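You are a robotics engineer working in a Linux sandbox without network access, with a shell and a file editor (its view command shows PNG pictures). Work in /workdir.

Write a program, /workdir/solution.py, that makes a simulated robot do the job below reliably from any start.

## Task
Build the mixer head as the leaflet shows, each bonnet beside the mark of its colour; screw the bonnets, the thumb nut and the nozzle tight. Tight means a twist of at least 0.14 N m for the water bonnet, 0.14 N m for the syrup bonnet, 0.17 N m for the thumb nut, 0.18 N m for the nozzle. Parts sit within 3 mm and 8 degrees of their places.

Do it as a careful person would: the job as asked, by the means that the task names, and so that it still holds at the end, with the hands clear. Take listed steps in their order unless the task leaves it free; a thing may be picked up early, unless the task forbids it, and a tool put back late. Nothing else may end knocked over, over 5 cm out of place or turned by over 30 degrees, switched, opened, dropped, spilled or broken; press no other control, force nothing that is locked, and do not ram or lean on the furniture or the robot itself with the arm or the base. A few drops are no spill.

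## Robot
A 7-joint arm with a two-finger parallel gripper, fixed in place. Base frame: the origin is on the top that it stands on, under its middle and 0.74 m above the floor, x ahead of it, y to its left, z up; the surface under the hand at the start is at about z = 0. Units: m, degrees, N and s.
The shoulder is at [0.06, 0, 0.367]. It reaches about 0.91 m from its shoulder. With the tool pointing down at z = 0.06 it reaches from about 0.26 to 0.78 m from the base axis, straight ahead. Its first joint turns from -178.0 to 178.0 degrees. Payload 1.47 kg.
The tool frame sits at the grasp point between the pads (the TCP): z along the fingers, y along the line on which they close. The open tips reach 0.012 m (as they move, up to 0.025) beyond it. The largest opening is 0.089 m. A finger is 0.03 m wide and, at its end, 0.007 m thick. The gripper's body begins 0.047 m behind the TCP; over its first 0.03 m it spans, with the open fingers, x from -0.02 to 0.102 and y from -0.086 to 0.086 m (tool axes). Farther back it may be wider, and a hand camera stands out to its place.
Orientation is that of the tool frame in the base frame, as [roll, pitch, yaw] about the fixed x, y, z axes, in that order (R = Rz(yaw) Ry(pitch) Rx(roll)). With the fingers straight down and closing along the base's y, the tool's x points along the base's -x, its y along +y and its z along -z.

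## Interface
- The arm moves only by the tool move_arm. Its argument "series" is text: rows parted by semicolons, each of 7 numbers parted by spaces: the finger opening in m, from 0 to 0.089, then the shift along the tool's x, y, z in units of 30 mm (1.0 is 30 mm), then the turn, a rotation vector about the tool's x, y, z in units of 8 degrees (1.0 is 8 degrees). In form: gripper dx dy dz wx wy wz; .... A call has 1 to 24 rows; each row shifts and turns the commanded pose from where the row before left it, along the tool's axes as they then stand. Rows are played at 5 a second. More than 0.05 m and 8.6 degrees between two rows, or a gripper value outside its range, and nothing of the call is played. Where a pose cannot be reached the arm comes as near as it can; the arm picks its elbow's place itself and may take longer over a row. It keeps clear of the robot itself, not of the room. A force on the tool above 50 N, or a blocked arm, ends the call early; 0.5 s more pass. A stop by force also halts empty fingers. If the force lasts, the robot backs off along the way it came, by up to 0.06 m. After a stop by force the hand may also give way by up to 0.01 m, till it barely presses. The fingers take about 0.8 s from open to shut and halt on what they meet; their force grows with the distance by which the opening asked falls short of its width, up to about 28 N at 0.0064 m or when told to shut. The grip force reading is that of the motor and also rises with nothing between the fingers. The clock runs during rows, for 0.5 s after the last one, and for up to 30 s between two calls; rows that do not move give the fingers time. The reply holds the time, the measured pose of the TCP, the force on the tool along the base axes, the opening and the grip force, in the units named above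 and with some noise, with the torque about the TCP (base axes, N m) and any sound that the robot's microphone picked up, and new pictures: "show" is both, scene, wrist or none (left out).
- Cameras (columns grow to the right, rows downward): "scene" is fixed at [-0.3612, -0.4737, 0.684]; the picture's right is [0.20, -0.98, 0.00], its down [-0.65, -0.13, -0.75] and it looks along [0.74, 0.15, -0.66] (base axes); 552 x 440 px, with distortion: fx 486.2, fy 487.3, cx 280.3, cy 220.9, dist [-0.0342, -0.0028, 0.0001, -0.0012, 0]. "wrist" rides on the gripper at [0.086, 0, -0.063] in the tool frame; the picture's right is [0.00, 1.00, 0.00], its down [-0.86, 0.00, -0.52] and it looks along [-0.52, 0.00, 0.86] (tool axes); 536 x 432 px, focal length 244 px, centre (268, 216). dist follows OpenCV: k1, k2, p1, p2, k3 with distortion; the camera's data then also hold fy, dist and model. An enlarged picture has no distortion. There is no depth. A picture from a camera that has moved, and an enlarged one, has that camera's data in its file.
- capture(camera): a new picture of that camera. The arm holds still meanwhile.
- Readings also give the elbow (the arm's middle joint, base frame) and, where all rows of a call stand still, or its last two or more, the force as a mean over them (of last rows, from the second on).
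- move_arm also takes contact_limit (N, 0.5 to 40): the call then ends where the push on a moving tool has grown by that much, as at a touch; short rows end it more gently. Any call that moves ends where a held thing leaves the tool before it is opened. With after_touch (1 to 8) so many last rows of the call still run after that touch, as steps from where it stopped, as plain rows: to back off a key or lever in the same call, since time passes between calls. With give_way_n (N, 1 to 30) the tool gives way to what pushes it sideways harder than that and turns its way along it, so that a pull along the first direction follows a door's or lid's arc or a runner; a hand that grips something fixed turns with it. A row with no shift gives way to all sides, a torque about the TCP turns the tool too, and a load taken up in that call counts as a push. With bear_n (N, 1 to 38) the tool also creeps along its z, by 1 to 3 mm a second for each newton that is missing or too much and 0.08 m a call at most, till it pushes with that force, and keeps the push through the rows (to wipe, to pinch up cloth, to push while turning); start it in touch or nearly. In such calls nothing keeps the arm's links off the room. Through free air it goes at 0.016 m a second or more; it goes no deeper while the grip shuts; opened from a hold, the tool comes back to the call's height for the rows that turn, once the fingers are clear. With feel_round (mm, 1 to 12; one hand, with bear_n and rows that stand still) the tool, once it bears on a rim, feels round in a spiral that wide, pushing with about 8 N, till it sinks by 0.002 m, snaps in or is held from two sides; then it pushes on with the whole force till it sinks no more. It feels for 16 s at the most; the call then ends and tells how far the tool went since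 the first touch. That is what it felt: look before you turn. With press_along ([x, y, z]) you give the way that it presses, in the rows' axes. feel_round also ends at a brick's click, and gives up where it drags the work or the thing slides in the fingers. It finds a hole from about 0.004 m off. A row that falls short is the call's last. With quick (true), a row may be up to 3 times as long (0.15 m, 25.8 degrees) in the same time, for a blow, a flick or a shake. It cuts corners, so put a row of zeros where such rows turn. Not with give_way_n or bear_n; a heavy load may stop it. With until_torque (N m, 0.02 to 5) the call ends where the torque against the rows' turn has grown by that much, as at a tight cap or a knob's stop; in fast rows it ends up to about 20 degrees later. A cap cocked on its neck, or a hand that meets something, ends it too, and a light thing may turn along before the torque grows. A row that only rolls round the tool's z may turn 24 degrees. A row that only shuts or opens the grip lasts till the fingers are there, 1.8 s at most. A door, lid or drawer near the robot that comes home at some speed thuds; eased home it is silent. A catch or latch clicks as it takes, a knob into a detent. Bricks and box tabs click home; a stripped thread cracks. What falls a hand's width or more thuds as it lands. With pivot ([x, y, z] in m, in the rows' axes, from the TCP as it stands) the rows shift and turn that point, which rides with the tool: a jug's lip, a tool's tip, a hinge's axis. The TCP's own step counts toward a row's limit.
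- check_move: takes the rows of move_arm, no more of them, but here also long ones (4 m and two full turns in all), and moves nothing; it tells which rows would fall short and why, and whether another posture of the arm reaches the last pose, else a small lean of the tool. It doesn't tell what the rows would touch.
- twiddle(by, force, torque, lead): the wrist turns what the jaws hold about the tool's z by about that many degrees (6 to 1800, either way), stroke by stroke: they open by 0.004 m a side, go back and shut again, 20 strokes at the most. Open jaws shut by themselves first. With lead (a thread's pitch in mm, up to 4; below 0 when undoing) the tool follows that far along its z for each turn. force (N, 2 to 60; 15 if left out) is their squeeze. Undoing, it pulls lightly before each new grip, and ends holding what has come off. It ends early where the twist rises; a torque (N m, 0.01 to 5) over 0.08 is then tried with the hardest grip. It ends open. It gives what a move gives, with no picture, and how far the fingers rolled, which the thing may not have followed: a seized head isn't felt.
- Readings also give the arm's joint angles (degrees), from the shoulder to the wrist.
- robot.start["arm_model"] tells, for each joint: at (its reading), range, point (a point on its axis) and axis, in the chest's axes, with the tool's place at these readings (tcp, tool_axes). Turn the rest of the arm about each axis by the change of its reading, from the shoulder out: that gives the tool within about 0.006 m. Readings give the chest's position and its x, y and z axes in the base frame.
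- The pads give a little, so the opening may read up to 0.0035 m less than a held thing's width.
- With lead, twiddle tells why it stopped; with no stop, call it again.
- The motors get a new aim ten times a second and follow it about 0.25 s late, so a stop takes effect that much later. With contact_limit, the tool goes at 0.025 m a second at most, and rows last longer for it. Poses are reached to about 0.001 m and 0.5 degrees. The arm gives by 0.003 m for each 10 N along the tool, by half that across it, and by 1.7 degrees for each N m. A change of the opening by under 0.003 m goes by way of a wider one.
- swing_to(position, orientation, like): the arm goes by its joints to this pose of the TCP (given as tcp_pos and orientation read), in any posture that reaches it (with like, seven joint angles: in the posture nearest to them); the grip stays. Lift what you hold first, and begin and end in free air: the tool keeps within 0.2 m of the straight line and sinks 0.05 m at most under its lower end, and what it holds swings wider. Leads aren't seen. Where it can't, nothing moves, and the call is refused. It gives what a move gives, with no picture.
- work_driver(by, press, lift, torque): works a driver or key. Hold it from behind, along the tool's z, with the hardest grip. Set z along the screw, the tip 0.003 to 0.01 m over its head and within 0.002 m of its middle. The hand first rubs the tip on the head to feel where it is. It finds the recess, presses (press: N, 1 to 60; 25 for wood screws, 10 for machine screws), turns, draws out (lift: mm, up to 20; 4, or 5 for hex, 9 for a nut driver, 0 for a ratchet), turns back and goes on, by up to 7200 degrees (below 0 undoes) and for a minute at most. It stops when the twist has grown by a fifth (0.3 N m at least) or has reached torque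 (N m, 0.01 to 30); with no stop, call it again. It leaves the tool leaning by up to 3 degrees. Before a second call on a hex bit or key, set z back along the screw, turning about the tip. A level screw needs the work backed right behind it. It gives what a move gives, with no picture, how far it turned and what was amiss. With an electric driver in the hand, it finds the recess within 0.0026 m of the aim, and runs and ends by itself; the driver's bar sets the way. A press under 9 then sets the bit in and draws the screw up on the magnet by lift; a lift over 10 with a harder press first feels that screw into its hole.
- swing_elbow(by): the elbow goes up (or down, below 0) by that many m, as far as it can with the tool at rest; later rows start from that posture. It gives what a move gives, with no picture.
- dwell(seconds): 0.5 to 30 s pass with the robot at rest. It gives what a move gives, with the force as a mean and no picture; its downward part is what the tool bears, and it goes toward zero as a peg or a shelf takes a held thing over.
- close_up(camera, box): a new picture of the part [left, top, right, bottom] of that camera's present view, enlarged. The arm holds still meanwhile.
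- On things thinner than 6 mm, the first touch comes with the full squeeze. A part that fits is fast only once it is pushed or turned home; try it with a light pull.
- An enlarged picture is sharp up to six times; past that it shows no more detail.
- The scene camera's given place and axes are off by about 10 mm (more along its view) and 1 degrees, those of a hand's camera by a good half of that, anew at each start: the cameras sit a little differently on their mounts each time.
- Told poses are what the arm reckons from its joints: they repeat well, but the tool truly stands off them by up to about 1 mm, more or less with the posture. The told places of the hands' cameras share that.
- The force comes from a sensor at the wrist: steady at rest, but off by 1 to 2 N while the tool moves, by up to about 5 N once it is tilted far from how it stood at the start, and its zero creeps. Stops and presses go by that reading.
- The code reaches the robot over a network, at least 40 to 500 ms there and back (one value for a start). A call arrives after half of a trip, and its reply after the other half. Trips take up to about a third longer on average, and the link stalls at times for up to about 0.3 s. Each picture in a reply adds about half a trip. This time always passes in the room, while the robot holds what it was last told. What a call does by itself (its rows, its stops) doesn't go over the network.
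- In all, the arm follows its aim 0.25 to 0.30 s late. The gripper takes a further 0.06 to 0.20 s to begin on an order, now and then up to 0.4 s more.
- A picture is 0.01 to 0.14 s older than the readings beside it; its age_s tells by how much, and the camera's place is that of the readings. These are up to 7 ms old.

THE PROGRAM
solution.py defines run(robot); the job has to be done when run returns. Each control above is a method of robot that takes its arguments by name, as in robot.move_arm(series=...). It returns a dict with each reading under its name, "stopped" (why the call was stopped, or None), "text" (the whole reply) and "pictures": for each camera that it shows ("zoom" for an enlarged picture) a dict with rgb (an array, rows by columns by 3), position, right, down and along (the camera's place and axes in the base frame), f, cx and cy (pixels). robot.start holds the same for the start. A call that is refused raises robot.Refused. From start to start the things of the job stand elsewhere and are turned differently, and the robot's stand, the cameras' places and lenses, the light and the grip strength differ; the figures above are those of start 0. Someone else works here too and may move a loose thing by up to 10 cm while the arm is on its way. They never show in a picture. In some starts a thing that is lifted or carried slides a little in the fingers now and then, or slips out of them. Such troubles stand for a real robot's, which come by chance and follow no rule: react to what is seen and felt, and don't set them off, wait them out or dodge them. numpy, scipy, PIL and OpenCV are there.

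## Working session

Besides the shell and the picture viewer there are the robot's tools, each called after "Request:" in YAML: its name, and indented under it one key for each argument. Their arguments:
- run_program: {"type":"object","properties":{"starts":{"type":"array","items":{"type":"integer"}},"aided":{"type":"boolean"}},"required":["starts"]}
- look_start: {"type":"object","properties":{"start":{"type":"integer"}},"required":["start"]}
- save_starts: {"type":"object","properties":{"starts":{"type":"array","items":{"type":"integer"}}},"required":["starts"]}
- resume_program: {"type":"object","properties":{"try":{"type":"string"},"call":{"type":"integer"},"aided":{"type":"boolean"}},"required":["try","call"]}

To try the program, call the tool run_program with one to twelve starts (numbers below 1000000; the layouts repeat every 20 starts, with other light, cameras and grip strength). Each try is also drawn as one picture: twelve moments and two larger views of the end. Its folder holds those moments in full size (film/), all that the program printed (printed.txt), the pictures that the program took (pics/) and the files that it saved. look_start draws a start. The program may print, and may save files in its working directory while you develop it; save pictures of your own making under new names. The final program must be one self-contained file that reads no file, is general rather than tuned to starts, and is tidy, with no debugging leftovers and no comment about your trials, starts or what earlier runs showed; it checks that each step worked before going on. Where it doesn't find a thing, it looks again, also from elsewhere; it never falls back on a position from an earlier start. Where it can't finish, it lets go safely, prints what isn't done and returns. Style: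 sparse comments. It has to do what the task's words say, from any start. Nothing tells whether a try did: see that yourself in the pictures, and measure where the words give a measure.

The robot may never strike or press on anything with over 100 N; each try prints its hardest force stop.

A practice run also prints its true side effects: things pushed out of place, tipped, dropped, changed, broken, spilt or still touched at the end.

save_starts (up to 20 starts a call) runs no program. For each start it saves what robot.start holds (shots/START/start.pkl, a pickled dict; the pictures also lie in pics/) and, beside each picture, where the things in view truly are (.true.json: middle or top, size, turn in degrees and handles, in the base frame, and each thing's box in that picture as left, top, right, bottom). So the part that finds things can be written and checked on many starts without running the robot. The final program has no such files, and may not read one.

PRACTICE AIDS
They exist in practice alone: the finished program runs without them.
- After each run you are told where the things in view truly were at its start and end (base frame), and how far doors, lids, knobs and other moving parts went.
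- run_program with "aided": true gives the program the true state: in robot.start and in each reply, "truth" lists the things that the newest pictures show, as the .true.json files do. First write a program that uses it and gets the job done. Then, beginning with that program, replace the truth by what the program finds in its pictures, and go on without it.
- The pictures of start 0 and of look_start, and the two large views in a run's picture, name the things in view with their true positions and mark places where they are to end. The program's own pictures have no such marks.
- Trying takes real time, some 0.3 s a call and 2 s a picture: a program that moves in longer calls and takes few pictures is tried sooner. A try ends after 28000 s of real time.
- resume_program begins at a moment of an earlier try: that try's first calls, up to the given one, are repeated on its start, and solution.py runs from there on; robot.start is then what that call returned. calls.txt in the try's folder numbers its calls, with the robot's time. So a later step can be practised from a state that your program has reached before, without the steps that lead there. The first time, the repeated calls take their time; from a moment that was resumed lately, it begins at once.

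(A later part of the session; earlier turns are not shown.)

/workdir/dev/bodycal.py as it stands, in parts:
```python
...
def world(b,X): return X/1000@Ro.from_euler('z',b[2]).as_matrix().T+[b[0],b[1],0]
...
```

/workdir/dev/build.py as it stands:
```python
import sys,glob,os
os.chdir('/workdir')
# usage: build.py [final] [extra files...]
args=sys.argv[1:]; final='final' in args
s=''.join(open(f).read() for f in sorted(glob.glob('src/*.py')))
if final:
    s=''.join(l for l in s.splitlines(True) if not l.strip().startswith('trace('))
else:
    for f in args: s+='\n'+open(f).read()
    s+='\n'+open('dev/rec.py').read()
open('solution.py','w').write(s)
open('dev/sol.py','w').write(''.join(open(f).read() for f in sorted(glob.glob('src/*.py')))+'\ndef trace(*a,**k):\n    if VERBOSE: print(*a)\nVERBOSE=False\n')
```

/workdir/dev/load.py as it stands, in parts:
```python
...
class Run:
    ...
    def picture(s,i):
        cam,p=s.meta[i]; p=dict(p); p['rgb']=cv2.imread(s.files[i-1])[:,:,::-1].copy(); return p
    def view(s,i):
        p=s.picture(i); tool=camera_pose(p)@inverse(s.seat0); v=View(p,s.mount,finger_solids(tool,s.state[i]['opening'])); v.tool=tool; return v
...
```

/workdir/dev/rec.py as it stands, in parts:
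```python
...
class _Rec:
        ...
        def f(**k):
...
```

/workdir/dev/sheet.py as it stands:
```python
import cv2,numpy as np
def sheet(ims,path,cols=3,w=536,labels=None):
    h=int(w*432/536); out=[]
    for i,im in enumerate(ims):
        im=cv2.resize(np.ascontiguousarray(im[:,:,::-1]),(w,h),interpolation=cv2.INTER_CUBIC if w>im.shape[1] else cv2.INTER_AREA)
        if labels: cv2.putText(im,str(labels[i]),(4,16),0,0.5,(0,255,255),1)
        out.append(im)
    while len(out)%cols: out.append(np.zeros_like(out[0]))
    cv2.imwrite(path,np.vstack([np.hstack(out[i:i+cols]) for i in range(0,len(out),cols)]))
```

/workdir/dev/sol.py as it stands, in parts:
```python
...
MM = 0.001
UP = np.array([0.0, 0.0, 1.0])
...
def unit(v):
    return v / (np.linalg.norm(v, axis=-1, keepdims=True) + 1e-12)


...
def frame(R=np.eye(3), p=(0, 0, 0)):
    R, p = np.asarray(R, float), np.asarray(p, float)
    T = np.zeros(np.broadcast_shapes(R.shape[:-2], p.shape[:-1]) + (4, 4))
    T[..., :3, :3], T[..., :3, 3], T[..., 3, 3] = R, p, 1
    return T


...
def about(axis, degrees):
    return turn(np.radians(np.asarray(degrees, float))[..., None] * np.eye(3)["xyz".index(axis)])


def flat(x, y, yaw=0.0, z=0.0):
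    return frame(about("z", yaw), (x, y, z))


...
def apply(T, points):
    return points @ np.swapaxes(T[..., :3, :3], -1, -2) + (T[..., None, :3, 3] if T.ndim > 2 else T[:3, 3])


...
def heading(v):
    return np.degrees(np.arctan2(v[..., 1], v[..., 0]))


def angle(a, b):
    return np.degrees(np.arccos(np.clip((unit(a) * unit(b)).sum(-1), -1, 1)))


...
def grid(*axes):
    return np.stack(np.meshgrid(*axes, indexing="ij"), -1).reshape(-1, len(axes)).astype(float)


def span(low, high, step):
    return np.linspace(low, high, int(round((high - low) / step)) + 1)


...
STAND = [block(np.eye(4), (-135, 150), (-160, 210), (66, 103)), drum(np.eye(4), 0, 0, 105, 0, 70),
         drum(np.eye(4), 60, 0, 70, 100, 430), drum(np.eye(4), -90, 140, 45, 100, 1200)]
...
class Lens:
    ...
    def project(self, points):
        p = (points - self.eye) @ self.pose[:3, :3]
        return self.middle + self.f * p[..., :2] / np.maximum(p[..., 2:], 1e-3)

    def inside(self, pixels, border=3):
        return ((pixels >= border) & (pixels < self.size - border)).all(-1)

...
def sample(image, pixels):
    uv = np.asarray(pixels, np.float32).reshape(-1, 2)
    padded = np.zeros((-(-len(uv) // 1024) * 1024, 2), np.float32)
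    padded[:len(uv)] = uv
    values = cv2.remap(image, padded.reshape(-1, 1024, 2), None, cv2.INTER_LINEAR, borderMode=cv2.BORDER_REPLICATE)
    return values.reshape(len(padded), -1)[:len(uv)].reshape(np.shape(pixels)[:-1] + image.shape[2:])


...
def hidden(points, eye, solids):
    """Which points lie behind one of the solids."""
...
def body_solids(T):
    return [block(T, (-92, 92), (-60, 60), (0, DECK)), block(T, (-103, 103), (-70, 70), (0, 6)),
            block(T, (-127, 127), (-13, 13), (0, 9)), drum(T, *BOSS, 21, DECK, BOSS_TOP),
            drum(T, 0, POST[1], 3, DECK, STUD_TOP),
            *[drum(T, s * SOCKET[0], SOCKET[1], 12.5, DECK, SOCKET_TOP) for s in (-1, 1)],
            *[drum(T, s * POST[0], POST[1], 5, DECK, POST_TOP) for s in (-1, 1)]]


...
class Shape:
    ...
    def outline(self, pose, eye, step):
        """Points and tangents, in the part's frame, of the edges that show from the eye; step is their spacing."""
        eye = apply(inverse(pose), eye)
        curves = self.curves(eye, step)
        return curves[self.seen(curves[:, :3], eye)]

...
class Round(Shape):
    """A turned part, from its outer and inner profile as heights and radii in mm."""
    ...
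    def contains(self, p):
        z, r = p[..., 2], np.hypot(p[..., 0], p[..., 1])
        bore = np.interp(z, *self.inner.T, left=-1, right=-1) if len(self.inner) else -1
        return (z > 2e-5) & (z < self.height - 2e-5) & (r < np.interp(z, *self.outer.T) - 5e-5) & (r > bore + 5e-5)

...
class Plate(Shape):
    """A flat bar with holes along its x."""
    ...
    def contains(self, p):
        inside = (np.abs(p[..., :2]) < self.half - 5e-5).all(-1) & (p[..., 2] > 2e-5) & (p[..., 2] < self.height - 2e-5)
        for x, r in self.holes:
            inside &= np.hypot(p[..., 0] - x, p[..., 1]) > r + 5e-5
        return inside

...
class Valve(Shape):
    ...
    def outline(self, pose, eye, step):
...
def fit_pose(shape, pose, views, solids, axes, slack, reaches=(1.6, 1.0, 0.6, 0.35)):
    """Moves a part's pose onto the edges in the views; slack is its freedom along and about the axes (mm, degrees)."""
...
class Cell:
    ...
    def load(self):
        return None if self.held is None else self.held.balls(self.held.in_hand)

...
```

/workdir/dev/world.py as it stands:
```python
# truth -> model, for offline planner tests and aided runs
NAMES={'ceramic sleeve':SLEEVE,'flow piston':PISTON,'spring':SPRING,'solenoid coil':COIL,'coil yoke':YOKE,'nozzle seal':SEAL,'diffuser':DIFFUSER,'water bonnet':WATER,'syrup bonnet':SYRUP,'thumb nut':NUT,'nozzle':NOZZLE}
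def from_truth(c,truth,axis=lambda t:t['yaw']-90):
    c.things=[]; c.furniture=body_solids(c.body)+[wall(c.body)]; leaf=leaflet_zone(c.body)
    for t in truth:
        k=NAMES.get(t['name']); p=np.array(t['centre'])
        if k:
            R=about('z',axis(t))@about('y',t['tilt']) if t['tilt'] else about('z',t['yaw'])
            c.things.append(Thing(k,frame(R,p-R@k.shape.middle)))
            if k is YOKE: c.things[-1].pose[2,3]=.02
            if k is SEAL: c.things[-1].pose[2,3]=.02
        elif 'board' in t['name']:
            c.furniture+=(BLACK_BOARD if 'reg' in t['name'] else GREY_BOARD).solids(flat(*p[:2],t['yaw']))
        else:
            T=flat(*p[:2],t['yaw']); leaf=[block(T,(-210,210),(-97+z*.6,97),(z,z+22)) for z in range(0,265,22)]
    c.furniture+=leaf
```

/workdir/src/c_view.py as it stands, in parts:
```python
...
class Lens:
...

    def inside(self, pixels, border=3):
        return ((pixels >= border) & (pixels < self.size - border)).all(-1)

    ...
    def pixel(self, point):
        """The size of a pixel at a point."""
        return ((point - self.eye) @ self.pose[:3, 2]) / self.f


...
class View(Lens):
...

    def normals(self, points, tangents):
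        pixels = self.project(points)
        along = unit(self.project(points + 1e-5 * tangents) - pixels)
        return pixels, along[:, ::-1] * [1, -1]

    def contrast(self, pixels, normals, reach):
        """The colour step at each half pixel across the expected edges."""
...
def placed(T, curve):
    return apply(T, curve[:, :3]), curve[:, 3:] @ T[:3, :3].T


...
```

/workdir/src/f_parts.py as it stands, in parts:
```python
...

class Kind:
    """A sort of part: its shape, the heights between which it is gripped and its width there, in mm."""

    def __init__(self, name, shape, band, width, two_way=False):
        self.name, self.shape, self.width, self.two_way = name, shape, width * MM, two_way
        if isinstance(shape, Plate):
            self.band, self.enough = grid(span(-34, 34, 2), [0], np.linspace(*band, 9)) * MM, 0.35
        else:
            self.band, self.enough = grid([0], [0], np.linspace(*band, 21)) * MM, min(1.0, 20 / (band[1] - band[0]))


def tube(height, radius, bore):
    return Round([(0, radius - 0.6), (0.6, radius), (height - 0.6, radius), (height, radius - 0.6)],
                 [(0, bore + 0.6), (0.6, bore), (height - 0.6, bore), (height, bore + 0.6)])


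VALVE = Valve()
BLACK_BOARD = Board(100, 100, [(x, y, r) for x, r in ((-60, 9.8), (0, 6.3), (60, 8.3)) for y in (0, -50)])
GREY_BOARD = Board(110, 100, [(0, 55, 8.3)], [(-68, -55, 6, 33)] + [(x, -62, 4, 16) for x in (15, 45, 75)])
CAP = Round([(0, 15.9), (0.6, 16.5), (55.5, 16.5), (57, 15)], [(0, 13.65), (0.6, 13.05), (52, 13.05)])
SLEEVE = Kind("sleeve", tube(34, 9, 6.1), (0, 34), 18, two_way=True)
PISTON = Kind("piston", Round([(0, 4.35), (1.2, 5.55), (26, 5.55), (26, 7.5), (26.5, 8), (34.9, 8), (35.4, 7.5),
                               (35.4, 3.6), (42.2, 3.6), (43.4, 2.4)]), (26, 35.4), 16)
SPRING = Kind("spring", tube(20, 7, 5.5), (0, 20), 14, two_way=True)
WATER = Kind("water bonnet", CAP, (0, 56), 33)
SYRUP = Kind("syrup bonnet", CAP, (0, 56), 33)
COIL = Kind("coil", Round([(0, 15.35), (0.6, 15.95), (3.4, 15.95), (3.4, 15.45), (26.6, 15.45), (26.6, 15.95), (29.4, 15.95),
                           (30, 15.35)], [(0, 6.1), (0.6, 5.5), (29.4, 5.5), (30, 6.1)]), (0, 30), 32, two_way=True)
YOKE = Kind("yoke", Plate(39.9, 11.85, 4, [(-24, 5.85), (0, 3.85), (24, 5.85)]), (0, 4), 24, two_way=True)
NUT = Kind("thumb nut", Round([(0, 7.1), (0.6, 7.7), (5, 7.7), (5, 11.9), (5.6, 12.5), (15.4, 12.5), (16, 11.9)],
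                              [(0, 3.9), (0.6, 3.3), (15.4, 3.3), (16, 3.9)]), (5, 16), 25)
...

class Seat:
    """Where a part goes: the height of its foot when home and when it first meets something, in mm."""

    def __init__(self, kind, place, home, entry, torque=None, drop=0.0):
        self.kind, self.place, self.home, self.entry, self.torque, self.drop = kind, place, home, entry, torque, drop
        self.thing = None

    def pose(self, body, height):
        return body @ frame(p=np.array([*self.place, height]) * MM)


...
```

```bash
cd /workdir && cat runs/012_start11/trace.txt | sed 's/ T \[[^]]*\]//; s/^\[\([0-9]*\) p\([0-9]*\) [0-9]*s\]/\1 p\2/' | cut -c1-200 | head -100
```

```text
3 p0    stop: the twist at the wrist rose to the torque asked for
3 p0 twiddle {'by': 260, 'lead': 1.25, 'torque': 0.26} [ 30.4  13.2  11.1 145.1  -6.8  22.   31.9] fingers rolled: 216.0 | strokes: 3 | stopped: the twist at the wrist rose to the torque asked for z 1
5 p0   curve 33.00 0.24 23.20 []
6 p0   curve 34.10 0.29 23.20 []
7 p0   curve 35.40 0.37 23.20 []
8 p0   curve 36.90 0.32 23.20 []
9 p0   curve 38.40 0.37 23.50 []
10 p0   curve 39.70 0.32 23.50 []
11 p0   curve 41.00 0.36 23.50 []
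12 p0   curve 42.60 0.33 24.10 []
14 p0 ===== seal 0.53 True tip above foot [-0.  -0.  -0.3]
17 p1 hover seal [-0.42 -0.42  0.02] tilt 0.02 lean 0.02
20 p1 down [ 0.31  0.42 -0.35] z 41.3 F [ 0.1  0.2 -0.4] open 64.1 gf 0.00
21 p1 shut z 41.5 F [0.1 0.  0.1] open 53.9 gf 24.30
22 p1 lifted z 101.6 F [ 0.1  0.4 -0.7] open 53.9 gf 24.60
26 p2 in hand [-0.28 -0.3  -0.05] [-0.68 -0.12 -0.  ]
27 p3 body [ 0.07 -0.67  0.04]
28 p3 miss [0.04 0.36 4.53]
29 p3 entry [ 0.34  0.56 -0.27] z 75.7 F [ 0.1  0.5 -0.4] open 53.9 gf 24.80
30 p3    stop: stopped in row 10: the force on the tool changed by as much as was asked; the commanded pose now lies on the row's line, as far along as the tool got
30 p3 sunk foot 41.5 z 62.9 F [-0.6 -0.4  0. ] open 53.9 gf 24.70
31 p3   rest foot 41.5 [-1.82, -0.04, 0.07] z 62.9 F [-2.5 -0.1  0.1] open 53.9 gf 24.60
32 p3 open z 63.2 F [-0.1  0.4 -0.6] open 64.1 gf 0.10
34 p4 left seal [ -0.37 -23.76  40.22] 0.16
34 p4 ===== diffuser 0.01 True tip above foot [ 0. -0. 21.]
37 p5 hover diffuser [-0.4  -0.99  0.07] tilt 0.05 lean 0.05
40 p5 down [0.28 0.6  0.1 ] z 46.1 F [-0.1  0.3  0. ] open 24.1 gf 0.40
41 p5 shut z 46.3 F [ 0.4  0.  -0.1] open 13.9 gf 19.60
42 p5 lifted z 106.4 F [ 0.3  0.1 -0.8] open 13.9 gf 19.10
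46 p6 in hand [ 0.51 -0.28  0.4 ] [-0.  1.  0.]
47 p7 body [ 0.31 -0.43  0.46]
48 p7 miss [ 0.23 -0.63  3.61]
49 p7 entry [-0.17  0.47 -0.29] z 101.3 F [ 0.   0.2 -0.5] open 13.9 gf 19.50
50 p7    stop: stopped in row 6: the force on the tool changed by as much as was asked; the commanded pose now lies on the row's line, as far along as the tool got
50 p7 sunk foot 49.9 z 96.5 F [-0.3  0.  -0.4] open 13.9 gf 19.70
51 p7   rest foot 50.1 [-0.2, 0.21, -0.45] z 96.7 F [-0.1  0.1 -0.2] open 13.9 gf 19.90
52 p7 open z 96.6 F [ 0.3  0.2 -0.4] open 23.5 gf 0.10
54 p8 left diffuser [  0.66 -24.74  47.98] 0.82
54 p8 ===== nozzle 0.01 True tip above foot [ 0.  0. 18.]
57 p9 hover nozzle [-0.85 -0.02  0.18] tilt 0.54 lean 0.54
60 p9 down [ 0.39  0.55 -0.1 ] z 40.7 F [ 0.1  0.1 -0.2] open 59.7 gf 0.10
61 p9 shut z 40.8 F [0.3 0.7 0. ] open 51.6 gf 28.00
62 p9 lifted z 100.1 F [ 0.2  0.5 -1.8] open 51.6 gf 28.20
66 p10 in hand [ 0.25 -0.22 -1.13] [ 0.03 -0.28  0.  ]
67 p11 body [ 0.31 -0.57  0.28]
68 p11 miss [0.75 0.   3.33]
69 p11 entry [0.55 0.4  0.23] z 125.5 F [ 0.1  0.4 -1.4] open 51.6 gf 27.60
70 p11    stop: stopped in row 24: the force on the tool changed by as much as was asked; the commanded pose now lies on the row's line, as far along as the tool got
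70 p11 sunk foot 52.9 z 92.4 F [0.4 0.1 0.2] open 51.6 gf 28.10
71 p11   rest foot 52.9 [0.24, 0.2, -0.04] z 92.4 F [0.3 0.3 0. ] open 51.6 gf 28.10
72 p11 borne foot 52.9 z 92.4 F [-0.4 -0.6  2.6] open 51.6 gf 28.00
73 p11 twiddle {'by': np.float64(130.7), 'lead': 2, 'torque': 0.27} [ 69.5  23.2 -18.7 134.6  17.6  24.4 121.8] fingers rolled: 131.0 | strokes: 2 z 88.2 F [-0.1  0.3 -0.4] open 65.3 gf 0.10
74 p12 cap [  0.09 -24.02  48.39] 0.45
76 p12 twiddle {'by': np.float64(235.9), 'lead': 2, 'torque': 0.27} [ 59.7  22.2  -9.9 135.1   9.9  23.3 106.1] fingers rolled: 236.0 | strokes: 2 z 87.8 F [-0.1  0.  -0.6] open 65.3 gf 0.00
77 p13 cap [  0.04 -23.95  48.01] 0.42
79 p13 twiddle {'by': np.float64(236.3), 'lead': 2, 'torque': 0.27} [ 57.2  22.1  -7.6 135.1   7.4  23.2 103.4] fingers rolled: 236.0 | strokes: 2 z 87.3 F [ 0.   0.3 -0.2] open 65.3 gf 0.00
80 p14 cap [ -0.05 -23.96  48.19] 0.47
82 p14 twiddle {'by': np.float64(237.5), 'lead': 2, 'torque': 0.27} [ 55.8  22.   -6.3 135.1   6.1  23.1 103.2] fingers rolled: 238.0 | strokes: 2 z 87.5 F [ 0.4  0.  -0.3] open 64.7 gf 0.10
83 p15 cap [ -0.09 -23.7   48.13] 0.48
85 p15 twiddle {'by': np.float64(237.8), 'lead': 2, 'torque': 0.27} [ 54.8  22.   -5.5 135.1   5.5  23.1 103.1] fingers rolled: 238.0 | strokes: 2 z 87.2 F [ 0.   0.4 -0.4] open 64.7 gf 0.00
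86 p16 cap [  0.   -23.86  48.02] 0.48
88 p16 twiddle {'by': np.float64(237.4), 'lead': 2, 'torque': 0.27} [ 54.2  22.   -4.9 135.2   5.   23.  102.8] fingers rolled: 237.0 | strokes: 2 z 87.2 F [ 0.   0.2 -0.2] open 64.4 gf 0.00
89 p17 cap [  0.04 -23.96  48.  ] 0.45
92 p17   curve -101.60 0.01 51.90 []
93 p17   curve -100.50 0.01 51.90 []
94 p17   curve -99.80 0.02 51.90 []
95 p17   curve -98.90 -0.02 51.90 []
96 p17   curve -98.00 0.02 51.90 []
97 p17   curve -97.20 0.01 51.90 []
98 p17   curve -96.00 -0.02 51.90 []
99 p17   curve -95.20 0.01 51.90 []
100 p17 open z 86.7 F [ 0.   0.5 -0.4] open 59.2 gf 0.00
102 p18 left nozzle [  1.43 -24.36  48.86] 1.14
109 p18 twiddle {'by': 40, 'lead': 2, 'torque': 0.21} [ 45.8  24.3  -3.2 125.7   2.4  30.2  35.7] fingers rolled: 40.0 | strokes: 1 z 107.8 F [ 0.2  0.5 -0.5] open 48.7 gf 0.10
111 p18   curve 38.40 0.00 32.80 []
112 p18   curve 40.90 0.02 32.80 []
113 p18   curve 43.50 0.00 32.80 []
114 p18   curve 46.10 0.03 32.80 []
115 p18   curve 48.80 0.01 32.80 []
116 p18   curve 51.50 0.02 32.80 []
117 p18   curve 54.40 0.00 32.80 []
118 p18   curve 57.00 0.00 32.80 []
119 p18   curve 59.40 0.01 32.80 []
120 p18   curve 62.00 0.01 32.80 []
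121 p18   curve 64.90 0.00 32.80 []
122 p18   curve 67.60 0.02 32.80 []
123 p18   curve 70.20 0.01 32.80 []
124 p18   curve 72.70 0.02 32.80 []
125 p18   curve 75.80 0.00 32.80 []
126 p18   curve 78.00 0.01 32.80 []
127 p18   curve 80.90 0.00 32.80 []
128 p18   curve 83.40 0.03 32.80 []
129 p18   curve 86.20 0.03 32.80 []
130 p18   curve 89.00 0.01 32.80 []
```

```bash
cd /workdir/dev
OMP_NUM_THREADS=1 python3 -c "
from load import *
import json
fs=sorted(glob.glob('../runs/012_start11/pics/*.png'),key=lambda f:int(f.split('/')[-1].split('_')[0]))
sheet([cv2.imread(fs[i-1])[:,:,::-1] for i in (4,6,8,10,12,18)],'/workdir/tmp/a.png',3,420,[4,6,8,10,12,18])
L=pickle.load(open('../runs/012_start11/log.pkl','rb'))
for l in L:
    if l[0]=='call' and l[1]=='close_up': print(l[5],[(x['name'],x['centre'],x['yaw'],x['tilt']) for x in l[3].get('truth') or [] if x['name'] in ('diffuser','nozzle')])
" | sed -n '7,14p'
```

```text
7 [('diffuser', [0.351, 0.33, 0.085], -180.0, 0), ('nozzle', [0.42, 0.45, 0.035], -72.0, 0)]
8 [('diffuser', [0.35, 0.33, 0.061], 180.0, 0), ('nozzle', [0.42, 0.45, 0.035], -72.0, 0)]
9 [('diffuser', [0.35, 0.33, 0.061], 180.0, 0), ('nozzle', [0.42, 0.45, 0.035], -72.0, 0)]
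10 [('diffuser', [0.35, 0.33, 0.061], 180.0, 0), ('nozzle', [0.35, 0.329, 0.127], -73.0, 1)]
11 [('diffuser', [0.35, 0.33, 0.061], 180.0, 0), ('nozzle', [0.351, 0.33, 0.127], -73.0, 1)]
12 [('diffuser', [0.35, 0.33, 0.061], 180.0, 0), ('nozzle', [0.35, 0.329, 0.083], 156.0, 0)]
13 [('diffuser', [0.35, 0.33, 0.061], 180.0, 0), ('nozzle', [0.35, 0.329, 0.083], 163.0, 0)]
14 [('diffuser', [0.35, 0.33, 0.061], 180.0, 0), ('nozzle', [0.35, 0.329, 0.083], 147.0, 0)]
```

View /workdir/tmp/a.png

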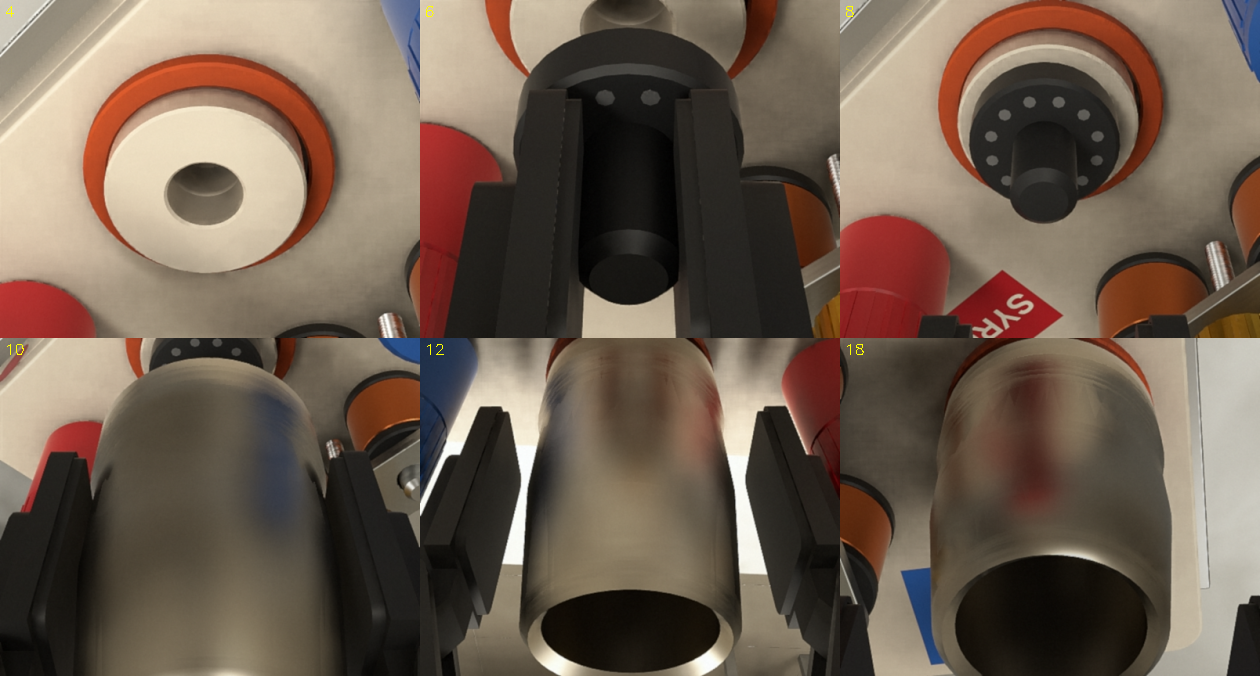

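```bash
cd /workdir/dev
OMP_NUM_THREADS=1 python3 -c "
from load import *
r=Run('008_start5'); n=r.ncal
sheet([r.view(i).rgb for i in range(n+1,n+11)][1:10],'/workdir/tmp/a.png',3,500,list(range(n+2,n+11)))
print([round(r.view(i).f) for i in range(n+1,n+11)])
T=pickle.load(open('../tmp/truth.pkl','rb')); print(T[5][0]); print(pickle.load(open('../tmp/cal3.pkl','rb')).keys())
"
```

```text
[454, 454, 454, 454, 454, 453, 453, 454, 454, 454]
{'name': 'ceramic sleeve', 'centre': [0.409, -0.551, 0.017], 'size': [0.018, 0.018, 0.034], 'yaw': 111.0, 'tilt': 0}
dict_keys(['007_start10', '007_start14', '007_start17', '007_start19', '007_start6', '007_start7', '007_start9', '008_start0', '008_start1', '008_start11', '008_start12', '008_start15', '008_start16', '008_start18', '008_start2', '008_start3', '008_start4', '008_start5', '008_start8'])
```

View /workdir/tmp/a.png

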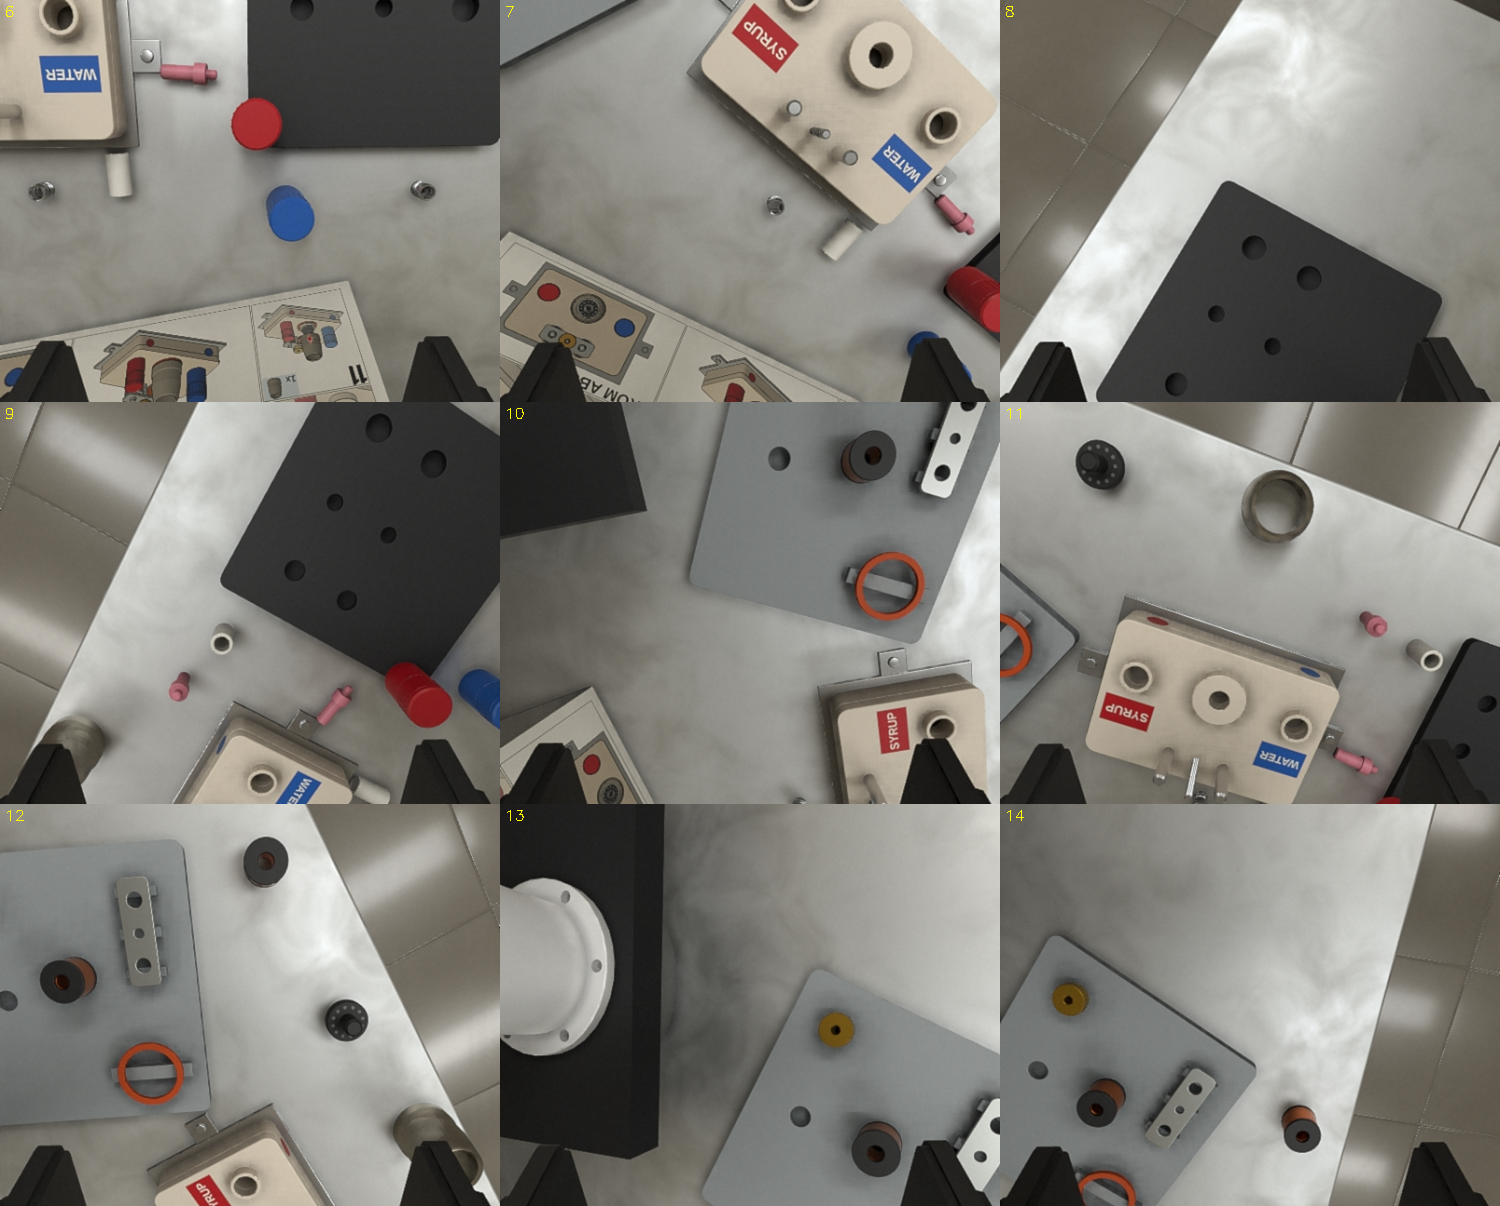

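```bash
cd /workdir/dev
cat > data.py <<'E'
from load import *
exec(open('/workdir/dev/world.py').read())
TR=pickle.load(open('/workdir/tmp/truth.pkl','rb')); CAL=pickle.load(open('/workdir/tmp/cal3.pkl','rb'))
RUNS=sorted(CAL,key=lambda n:int(n.split('start')[1]))
def get(name):
    r=Run(name); r.mount,r.body=CAL[name]; r.layout=int(name.split('start')[1])%20; r.truth=TR[r.layout]
    tagged=[d[3] for d in r.data if d[1]=='part']; last=min(tagged)-1 if tagged else r.ncal+10
    r.survey=[r.view(i) for i in range(r.ncal+1,last+1)]; r.calviews=[r.view(i) for i in range(1,r.ncal+1)]
    return r
E
OMP_NUM_THREADS=1 timeout 500 python3 -c "
from data import *
import collections
S=collections.defaultdict(list); tilts=collections.defaultdict(list); W=[]
for n in RUNS:
    r=get(n)
    for t in r.truth:
        k=NAMES.get(t['name'])
        if not k: continue
        if t['tilt']: tilts[k.name].append((r.layout,t['tilt'],t['centre'][2])); continue
        P=flat(*t['centre'][:2],t['yaw'],t['centre'][2]-k.shape.height/2)
        g=grid(*[np.linspace(-k.shape.radius,k.shape.radius,15)]*2,np.linspace(0,k.shape.height,9)); g=g[k.shape.contains(g)]
        for v in r.survey:
            p=apply(P,g); u=v.project(p)
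            if v.inside(u).all() and not hidden(p[::20],v.eye,v.hand+body_solids(r.body)+STAND).any():
                c=np.log(sample(v.image,u)+8); w=np.log(v.image[::4,::4].reshape(-1,3)+8); w=w[w[:,1]>np.median(w[:,1])]; w=np.median(w-w[:,1:2],0); W.append(w); L=np.log(np.percentile(v.image[...,1],70)+8)
                c=c-w; S[k.name].append(np.c_[c[:,0]-c[:,1],c[:,2]-c[:,1],c.max(1)-L][::max(1,len(c)//60)])
print('white',np.percentile(W,[1,50,99],axis=0).T.tolist())
for k,s in S.items():
    s=np.vstack(s); print('%-13s'%k,*[np.percentile(s[:,i],[5,25,50,75,95]) for i in range(3)])
print(dict(tilts))
"
```

```text
white [[-0.03899645805358887, 0.02441120147705078, 0.07728004455566406], [0.0, 0.0, 0.0], [-0.12395596504211426, -0.06672430038452148, -0.015182018280029297]]
sleeve        [0.   0.01 0.02 0.03 0.05] [-0.09 -0.06 -0.04 -0.02 -0.  ] [-1.07 -0.62 -0.32 -0.02  0.2 ]
piston        [0.25 0.39 0.44 0.47 0.53] [0.02 0.07 0.1  0.12 0.14] [-0.79 -0.39 -0.19 -0.02  0.13]
spring        [-0.02 -0.    0.01  0.02  0.04] [-0.05 -0.02 -0.01  0.01  0.03] [-0.94 -0.65 -0.45 -0.22  0.09]
coil          [-0.01  0.01  0.04  0.32  0.55] [-0.39 -0.15 -0.02  0.    0.02] [-1.52 -1.17 -0.97 -0.78 -0.28]
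yoke          [-0.02 -0.01  0.    0.01  0.02] [-0.06 -0.04 -0.03 -0.01  0.01] [-0.73 -0.42 -0.17  0.09  0.37]
seal          [0.56 0.72 0.77 0.81 0.85] [-0.58 -0.49 -0.41 -0.35 -0.2 ] [-0.42 -0.2  -0.08  0.06  0.22]
diffuser      [-0.02 -0.    0.01  0.02  0.04] [-0.05 -0.01  0.    0.01  0.03] [-1.94 -1.55 -1.26 -1.08 -0.8 ]
water bonnet  [-0.66 -0.57 -0.45 -0.33 -0.15] [0.28 0.46 0.52 0.57 0.59] [-1.02 -0.51 -0.14 -0.01  0.07]
thumb nut     [0.08 0.22 0.25 0.27 0.3 ] [-1.17 -1.07 -0.99 -0.84 -0.5 ] [-0.87 -0.41 -0.24 -0.02  0.25]
nozzle        [0.01 0.03 0.05 0.07 0.1 ] [-0.16 -0.13 -0.09 -0.06 -0.03] [-1.27 -0.85 -0.64 -0.43 -0.18]
syrup bonnet  [0.66 0.96 1.14 1.32 1.51] [-0.    0.05  0.08  0.11  0.2 ] [-0.88 -0.42 -0.16  0.03  0.11]
{'syrup bonnet': [(0, 90, 0.017), (1, 90, 0.029), (2, 90, 0.017), (6, 76, 0.023), (8, 89, 0.016), (9, 90, 0.017), (12, 90, 0.016), (17, 90, 0.017)], 'nozzle': [(3, 7, 0.038), (7, 6, 0.038)], 'spring': [(4, 90, 0.007), (19, 90, 0.007)], 'sleeve': [(5, 90, 0.009), (10, 90, 0.009), (15, 90, 0.009)], 'piston': [(5, 85, 0.007), (16, 85, 0.007), (17, 85, 0.007), (18, 84, 0.008)], 'thumb nut': [(6, 90, 0.012)], 'water bonnet': [(7, 90, 0.017), (9, 90, 0.017), (14, 90, 0.016)]}
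```

```bash
cd /workdir && python3 - <<'E'
s=open('src/f_parts.py').read()
a=s.index('class Kind:'); b=s.index('def tube(')
s=s[:a]+'''class Kind:
    """A sort of part: its shape, the heights between which it is gripped and its width there (mm),
    the tilts at which it can rest, and its colour as log ratios of red and of blue to green."""

    def __init__(self, name, shape, band, width, tilts, colour=(0, 0), count=1, two_way=False):
        self.name, self.shape, self.width, self.tilts = name, shape, width * MM, tilts
        self.colour, self.count, self.two_way = np.array(colour), count, two_way
        if isinstance(shape, Plate):
            self.band, self.enough = grid(span(-34, 34, 2), [0], np.linspace(*band, 9)) * MM, 0.35
        else:
            self.band, self.enough = grid([0], [0], np.linspace(*band, 21)) * MM, min(1.0, 20 / (band[1] - band[0]))
        across = np.linspace(-shape.radius, shape.radius, 21)
        flesh = grid(across, across, np.linspace(0.05, 0.95, 7) * shape.height)
        flesh = flesh[shape.contains(flesh)]
        self.flesh = flesh[np.random.default_rng(0).permutation(len(flesh))[:40]]

    def rests(self):
        """The ways in which the part can be turned when at rest."""
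        turns = []
        for tilt in self.tilts:
            headings = span(0, 170 if self.two_way else 350, 10) if tilt % 180 or isinstance(self.shape, Plate) else [0]
            turns += [about("z", way) @ about("y", tilt) for way in headings]
        return turns

    def depth(self, R):
        """How far the middle is above the lowest point."""
        return -((self.shape.hull - self.shape.middle) @ R[2]).min()


'''+s[b:]
a=s.index('SLEEVE = Kind('); b=s.index('class Seat:')
s=s[:a]+'''SLEEVE = Kind("sleeve", tube(34, 9, 6.1), (0, 34), 18, (0, 90), (0.02, -0.04), 2, True)
PISTON = Kind("piston", Round([(0, 4.35), (1.2, 5.55), (26, 5.55), (26, 7.5), (26.5, 8), (34.9, 8), (35.4, 7.5), (35.4, 3.6),
                               (42.2, 3.6), (43.4, 2.4)]), (26, 35.4), 16, (0, 85), (0.44, 0.1), 2)
SPRING = Kind("spring", tube(20, 7, 5.5), (0, 20), 14, (0, 90), count=2, two_way=True)
WATER = Kind("water bonnet", CAP, (0, 56), 33, (0, 90, 180), (-0.45, 0.52))
SYRUP = Kind("syrup bonnet", CAP, (0, 56), 33, (0, 90, 180), (1.14, 0.08))
COIL = Kind("coil", Round([(0, 15.35), (0.6, 15.95), (3.4, 15.95), (3.4, 15.45), (26.6, 15.45), (26.6, 15.95), (29.4, 15.95),
                           (30, 15.35)], [(0, 6.1), (0.6, 5.5), (29.4, 5.5), (30, 6.1)]), (0, 30), 32, (0, 90), (0.5, -0.35), 2, True)
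YOKE = Kind("yoke", Plate(39.9, 11.85, 4, [(-24, 5.85), (0, 3.85), (24, 5.85)]), (0, 4), 24, (0,), two_way=True)
NUT = Kind("thumb nut", Round([(0, 7.1), (0.6, 7.7), (5, 7.7), (5, 11.9), (5.6, 12.5), (15.4, 12.5), (16, 11.9)],
                              [(0, 3.9), (0.6, 3.3), (15.4, 3.3), (16, 3.9)]), (5, 16), 24.5, (0, 90, 180), (0.25, -0.99))
SEAL = Kind("seal", Round([(0, 26.4), (0.6, 27), (4.4, 27), (5, 26.4)], [(0, 22), (5, 22)]), (0, 5), 54, (0,), (0.77, -0.41),
            two_way=True)
DIFFUSER = Kind("diffuser", Round([(0, 6.3), (1, 7.3), (11, 7.3), (11, 16), (12, 17), (19.8, 17), (20.8, 16), (20.8, 7),
                                   (40, 7), (42, 5.1)]), (22, 40), 14, (0, 45, 90, 116))
NOZZLE = Kind("nozzle", Round([(0, 26.1), (16, 26.1), (17.8, 24.85), (39.5, 24.85), (68.1, 21), (70, 19.2)],
                              [(0, 22), (40, 22), (67.9, 17), (70, 19.2)]), (18, 42), 52, (0, 90, 180), (0.05, -0.09))
KINDS = (WATER, SYRUP, SEAL, NUT, PISTON, COIL, DIFFUSER, YOKE, NOZZLE, SLEEVE, SPRING)


'''+s[b:]
open('src/f_parts.py','w').write(s)
E
cat > src/g_find.py <<'E'


# ---------------------------------------------------------------- finding things in pictures

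GRAIN = 0.0007


def blur(image, sigma):
    return cv2.GaussianBlur(image, (0, 0), sigma)


def edge_flow(logs):
    """Edges as vectors at twice their angle, of about unit length where they are clear."""
    gx, gy = (cv2.Sobel(logs, -1, 1 - i, i) / 8 for i in (0, 1))
    xx, xy, yy = (gx * gx).sum(2), (gx * gy).sum(2), (gy * gy).sum(2)
    return np.dstack([xx - yy, 2 * xy]) / (xx + yy + max(0.022 ** 2, 6 * np.median(xx + yy)))[..., None]


def doubled(normals):
    return np.stack([normals[:, 0] ** 2 - normals[:, 1] ** 2, 2 * normals[:, 0] * normals[:, 1]], 1)


class Cues(Lens):
    """A view at a set grain, as maps of its edges and of where each sort of part may be."""

    def __init__(self, view, point):
        size = np.round(view.size * min(1, view.pixel(point) / GRAIN)).astype(int)
        scale = size[0] / view.size[0]
        super().__init__(view.pose, view.f * scale, (view.middle + 0.5) * size / view.size - 0.5, size)
        rgb = blur(cv2.resize(view.rgb.astype(np.float32), size.tolist(), interpolation=cv2.INTER_AREA), 0.7)
        self.view, self.maps, logs = view, {}, np.log(rgb + 8)
        self.flow = edge_flow(np.log(rgb + 20))
        self.busy = np.linalg.norm(self.flow, axis=2)
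        self.chroma = logs[..., ::2] - logs[..., 1:2] - np.float32([0.025, -0.065])
        self.dark = np.clip((np.percentile(logs[..., 1], 85) - logs.max(2) - 0.6) / 0.4, 0, 1)

    def tint(self, kind):
        strength = np.linalg.norm(kind.colour)
        way = kind.colour / strength if strength > 0.2 else np.array([0, 1])
        off = (self.chroma - kind.colour) @ np.array([way / max(0.33 * strength, 0.16), way[::-1] * [1, -1] / (0.1 + 0.07 * strength)]).T
        like = np.exp(-0.5 * (off ** 2).sum(2))
        if kind is COIL:
            return np.maximum(like, self.dark * self.tint(YOKE))
        return like * (self.dark if kind is DIFFUSER else blur(self.busy, 1.2) if kind is SPRING else 1)

    def layers(self, kind):
        if kind not in self.maps:
            self.maps[kind] = np.dstack([blur(self.flow, 0.6), self.tint(kind)]).astype(np.float32)
        return self.maps[kind]

    def promise(self, kind):
        """A map that is high at the middle of such a part."""
        tint, size = self.layers(kind)[..., 2], max(kind.shape.radius * 0.7, 0.006) / GRAIN
        lumps = blur(self.busy, size) - np.linalg.norm(blur(self.flow, size), axis=2)
        return lumps * blur(tint, 0.7 * size) ** 2

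    def match(self, kind, R, middles):
        """For a part turned by R with its middle at each of the points, which are near one another:
        the share of its outline that shows, its colour inside and its colour outside."""
        shape, centre = kind.shape, middles.mean(0)
        pose, layers = frame(R, centre - R @ shape.middle), self.layers(kind)
        shifts = (self.project(middles) - self.project(centre))[:, None].astype(np.float32)
        pixels, normals = self.normals(*placed(pose, shape.outline(pose, self.eye, max(shape.radius, shape.height / 2) / 5)))
        border = cv2.convexHull(self.project(apply(pose, shape.hull)).astype(np.float32))[:, 0]
        border += 4 * unit(border - border.mean(0))
        flesh = self.project(apply(pose, kind.flesh))
        values = sample(layers, np.vstack([pixels, flesh, border]).astype(np.float32) + shifts)
        edges = (values[:, :len(pixels), :2] * doubled(normals)).sum(2).mean(1)
        return edges, values[:, len(pixels):-len(border), 2].mean(1), values[:, -len(border):, 2].mean(1)


def merit(kind, R, middles, cues):
    edges, inside, outside = np.mean([cue.match(kind, R, middles) for cue in cues], 0)
    if kind is SPRING:
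        return 0.5 * edges + inside - outside
    return edges * np.minimum(inside + 0.4, 1) + 0.3 * (inside - outside)


def watchers(cues, point, radius, solids, most=3):
    """The views that show the place best."""
    box = point + grid((-radius, 0, radius), (-radius, 0, radius), [0])
    shares = np.array([cue.inside(cue.project(box)).mean() for cue in cues])
    for i in np.flatnonzero(shares > 0.5):
        shares[i] -= hidden(box, cues[i].eye, [*solids, *cues[i].view.hand]).mean()
    return [cues[i] for i in np.argsort(-shares, kind="stable")[:most] if shares[i] > max(0.5, shares.max() - 0.25)]


def best_pose(kind, cues, turns, places):
    """The best merit and pose among the turns and the places of the part's lowest point."""
    best = -np.inf, None
    for R in turns:
        for level in np.unique(places[:, 2]):
            middles = places[places[:, 2] == level] + UP * kind.depth(R)
            merits = merit(kind, R, middles, cues)
            if merits.max() > best[0]:
                best = merits.max(), frame(R, middles[merits.argmax()] - R @ kind.shape.middle)
    return best
E
python3 - <<'E'
s=open('/workdir/src/c_view.py').read()
n='''    def normals(self, points, tangents):
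        pixels = self.project(points)
        along = unit(self.project(points + 1e-5 * tangents) - pixels)
        return pixels, along[:, ::-1] * [1, -1]

'''
s=s.replace(n,'')
s=s.replace("    def inside(self, pixels",n+"    def inside(self, pixels")
open('/workdir/src/c_view.py','w').write(s)
E
python3 dev/build.py; cd dev; cat > t1.py <<'E'
from data import *
import collections,time,sys
S=collections.defaultdict(list)
for n in RUNS:
    r=get(n); cues=[Cues(v,r.body[:3,3]) for v in r.survey]
    for t in r.truth:
        k=NAMES.get(t['name'])
        if not k: continue
        p=np.array(t['centre']); w=watchers(cues,p,k.shape.radius,body_solids(r.body)+STAND)
        if not w: print(n,k.name,'unseen'); continue
        R0=about('y',t['tilt']); z=round((p[2]-k.depth(R0))/MM)*MM
        t0=time.time(); m,P=best_pose(k,w,k.rests(),grid(span(-.008,.008,.002),span(-.008,.008,.002),[z])+p*[1,1,0])
        mid=apply(P,k.shape.middle); e=np.mean([c.match(k,P[:3,:3],mid[None]) for c in w],0)[:,0]
        S[k.name].append([m,*e,np.linalg.norm(mid-p)/MM,time.time()-t0,len(w)])
        if abs(angle(P[:3,2],UP)-t['tilt'])>20 or np.linalg.norm(mid-p)>.004: print(n,k.name,'tilt',t['tilt'],round(angle(P[:3,2],UP)),(mid-p)/MM,'m %.2f'%m,len(w))
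        elif t['tilt']>20: print('   lying',n,k.name,round((heading(P[:3,2])-t['yaw'])%360),'m %.2f'%m)
for k,s in S.items(): print('%-13s'%k,'min',np.min(s,0),'med',np.median(s,0))
E
OMP_NUM_THREADS=1 timeout 550 python3 t1.py
```

```text
008_start0 spring tilt 0 90 [-2.    4.   -3.24] m 0.82 2
   lying 008_start0 syrup bonnet 266 m 0.73
   lying 008_start1 syrup bonnet 92 m 0.89
   lying 008_start2 syrup bonnet 268 m 0.94
008_start3 nozzle tilt 7 180 [ -4.   -8.  -33.5] m 0.45 1
008_start4 spring tilt 90 90 [ 4.    4.   -0.24] m 0.44 2
008_start5 spring tilt 0 90 [-4.    0.   -3.24] m 0.77 2
   lying 008_start5 sleeve 89 m 0.53
   lying 008_start5 piston 69 m 0.60
007_start6 syrup bonnet tilt 76 90 [ 0.    0.   -6.06] m 0.54 3
   lying 007_start6 thumb nut 266 m 0.65
   lying 007_start7 water bonnet 94 m 0.88
007_start7 nozzle tilt 6 0 [ 0. -4. -2.] m 0.46 2
   lying 008_start8 syrup bonnet 92 m 1.01
   lying 007_start9 water bonnet 267 m 0.94
   lying 007_start9 syrup bonnet 85 m 0.83
   lying 007_start10 sleeve 94 m 0.45
   lying 008_start12 syrup bonnet 273 m 0.72
007_start14 spring tilt 0 90 [ 0.    0.   -3.24] m 0.73 1
   lying 007_start14 water bonnet 87 m 0.77
   lying 008_start15 sleeve 268 m 0.62
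   lying 008_start16 piston 262 m 0.61
008_start16 spring tilt 0 90 [-6.    0.   -3.24] m 0.70 2
   lying 007_start17 piston 269 m 0.60
   lying 007_start17 syrup bonnet 87 m 0.88
   lying 008_start18 piston 76 m 0.64
007_start19 spring tilt 90 90 [ 4.   -2.   -0.24] m 0.44 3
007_start19 spring tilt 0 90 [ 0.   -2.   -3.24] m 0.68 2
sleeve        min [0.45 0.45 0.82 0.63 0.   0.02 1.  ] med [0.68 0.68 0.96 0.94 2.   0.06 2.  ]
piston        min [0.6  0.35 0.66 0.01 0.28 0.04 1.  ] med [0.79 0.56 0.84 0.02 0.3  0.1  2.  ]
spring        min [0.44 0.1  0.65 0.16 0.   0.03 1.  ] med [0.75 0.54 0.83 0.33 0.   0.06 2.  ]
coil          min [0.89 0.68 0.59 0.01 0.   0.05 1.  ] med [1.03 0.84 0.76 0.06 0.   0.1  2.  ]
yoke          min [0.47 0.52 0.8  0.65 0.   0.03 1.  ] med [0.68 0.66 0.95 0.95 2.   0.05 2.  ]
seal          min [1.09 0.85 0.77 0.   0.5  0.01 1.  ] med [1.16 0.91 0.82 0.01 0.5  0.02 2.  ]
diffuser      min [0.88 0.63 0.74 0.   0.   0.31 2.  ] med [0.98 0.73 0.91 0.04 0.   0.33 2.  ]
water bonnet  min [0.77 0.56 0.6  0.01 0.06 0.05 1.  ] med [1.07 0.84 0.72 0.01 0.5  0.09 2.  ]
syrup bonnet  min [0.54 0.36 0.67 0.01 0.06 0.05 1.  ] med [1.03 0.8  0.77 0.01 2.   0.1  2.  ]
thumb nut     min [0.65 0.44 0.57 0.   0.   0.11 2.  ] med [1.07 0.84 0.81 0.01 2.   0.12 2.  ]
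nozzle        min [0.45 0.44 0.83 0.57 0.   0.06 1.  ] med [0.6  0.57 0.91 0.81 0.   0.13 2.  ]
```

```bash
cd /workdir/dev && OMP_NUM_THREADS=1 timeout 500 python3 -c "
from data import *
ims=[];lab=[]
def crop(v,p,half):
    u=v.project(p); h=half/v.pixel(p)
    M=np.array([[h/60,0,u[0]-h*268/216*1.0],[0,h/60,u[1]-h]]); M[0,2]=u[0]-h*149/120*1.0
    return cv2.warpAffine(v.rgb,M,(149,120),flags=cv2.WARP_INVERSE_MAP|cv2.INTER_CUBIC)
for n in ['008_start0','008_start4','007_start19','008_start16']:
    r=get(n)
    for t in r.truth:
        if t['name']=='spring':
            p=np.array(t['centre']); vs=[r.view(i) for i in r.meta]; vs=[v for v in vs if v.inside(v.project(p),25) and not hidden(p[None],v.eye,v.hand+body_solids(r.body)).any()]
            vs.sort(key=lambda v:v.pixel(p))
            for v in (vs*4)[:4]: ims.append(crop(v,p,.018)); lab.append('%s t%d %.2f'%(n[9:],t['tilt'],v.pixel(p)/MM))
sheet(ims,'/workdir/tmp/a.png',8,180,lab)
r=Run('009_start11'); print([(d[1],d[2].get('kind'),d[3]) for d in r.data if d[2].get('kind')=='spring'])
ids=[d[3] for d in r.data if d[2].get('kind')=='spring']
sheet([r.picture(i)['rgb'] for i in ids],'/workdir/tmp/b.png',3,480,ids)
a=cv2.imread('/workdir/tmp/a.png'); b=cv2.imread('/workdir/tmp/b.png'); cv2.imwrite('/workdir/tmp/a.png',np.vstack([a,b]))
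"
```

```text
[('hover', 'spring', 21), ('in hand', 'spring', 22), ('left', 'spring', 24), ('hover', 'spring', 25), ('in hand', 'spring', 26), ('left', 'spring', 28)]
```

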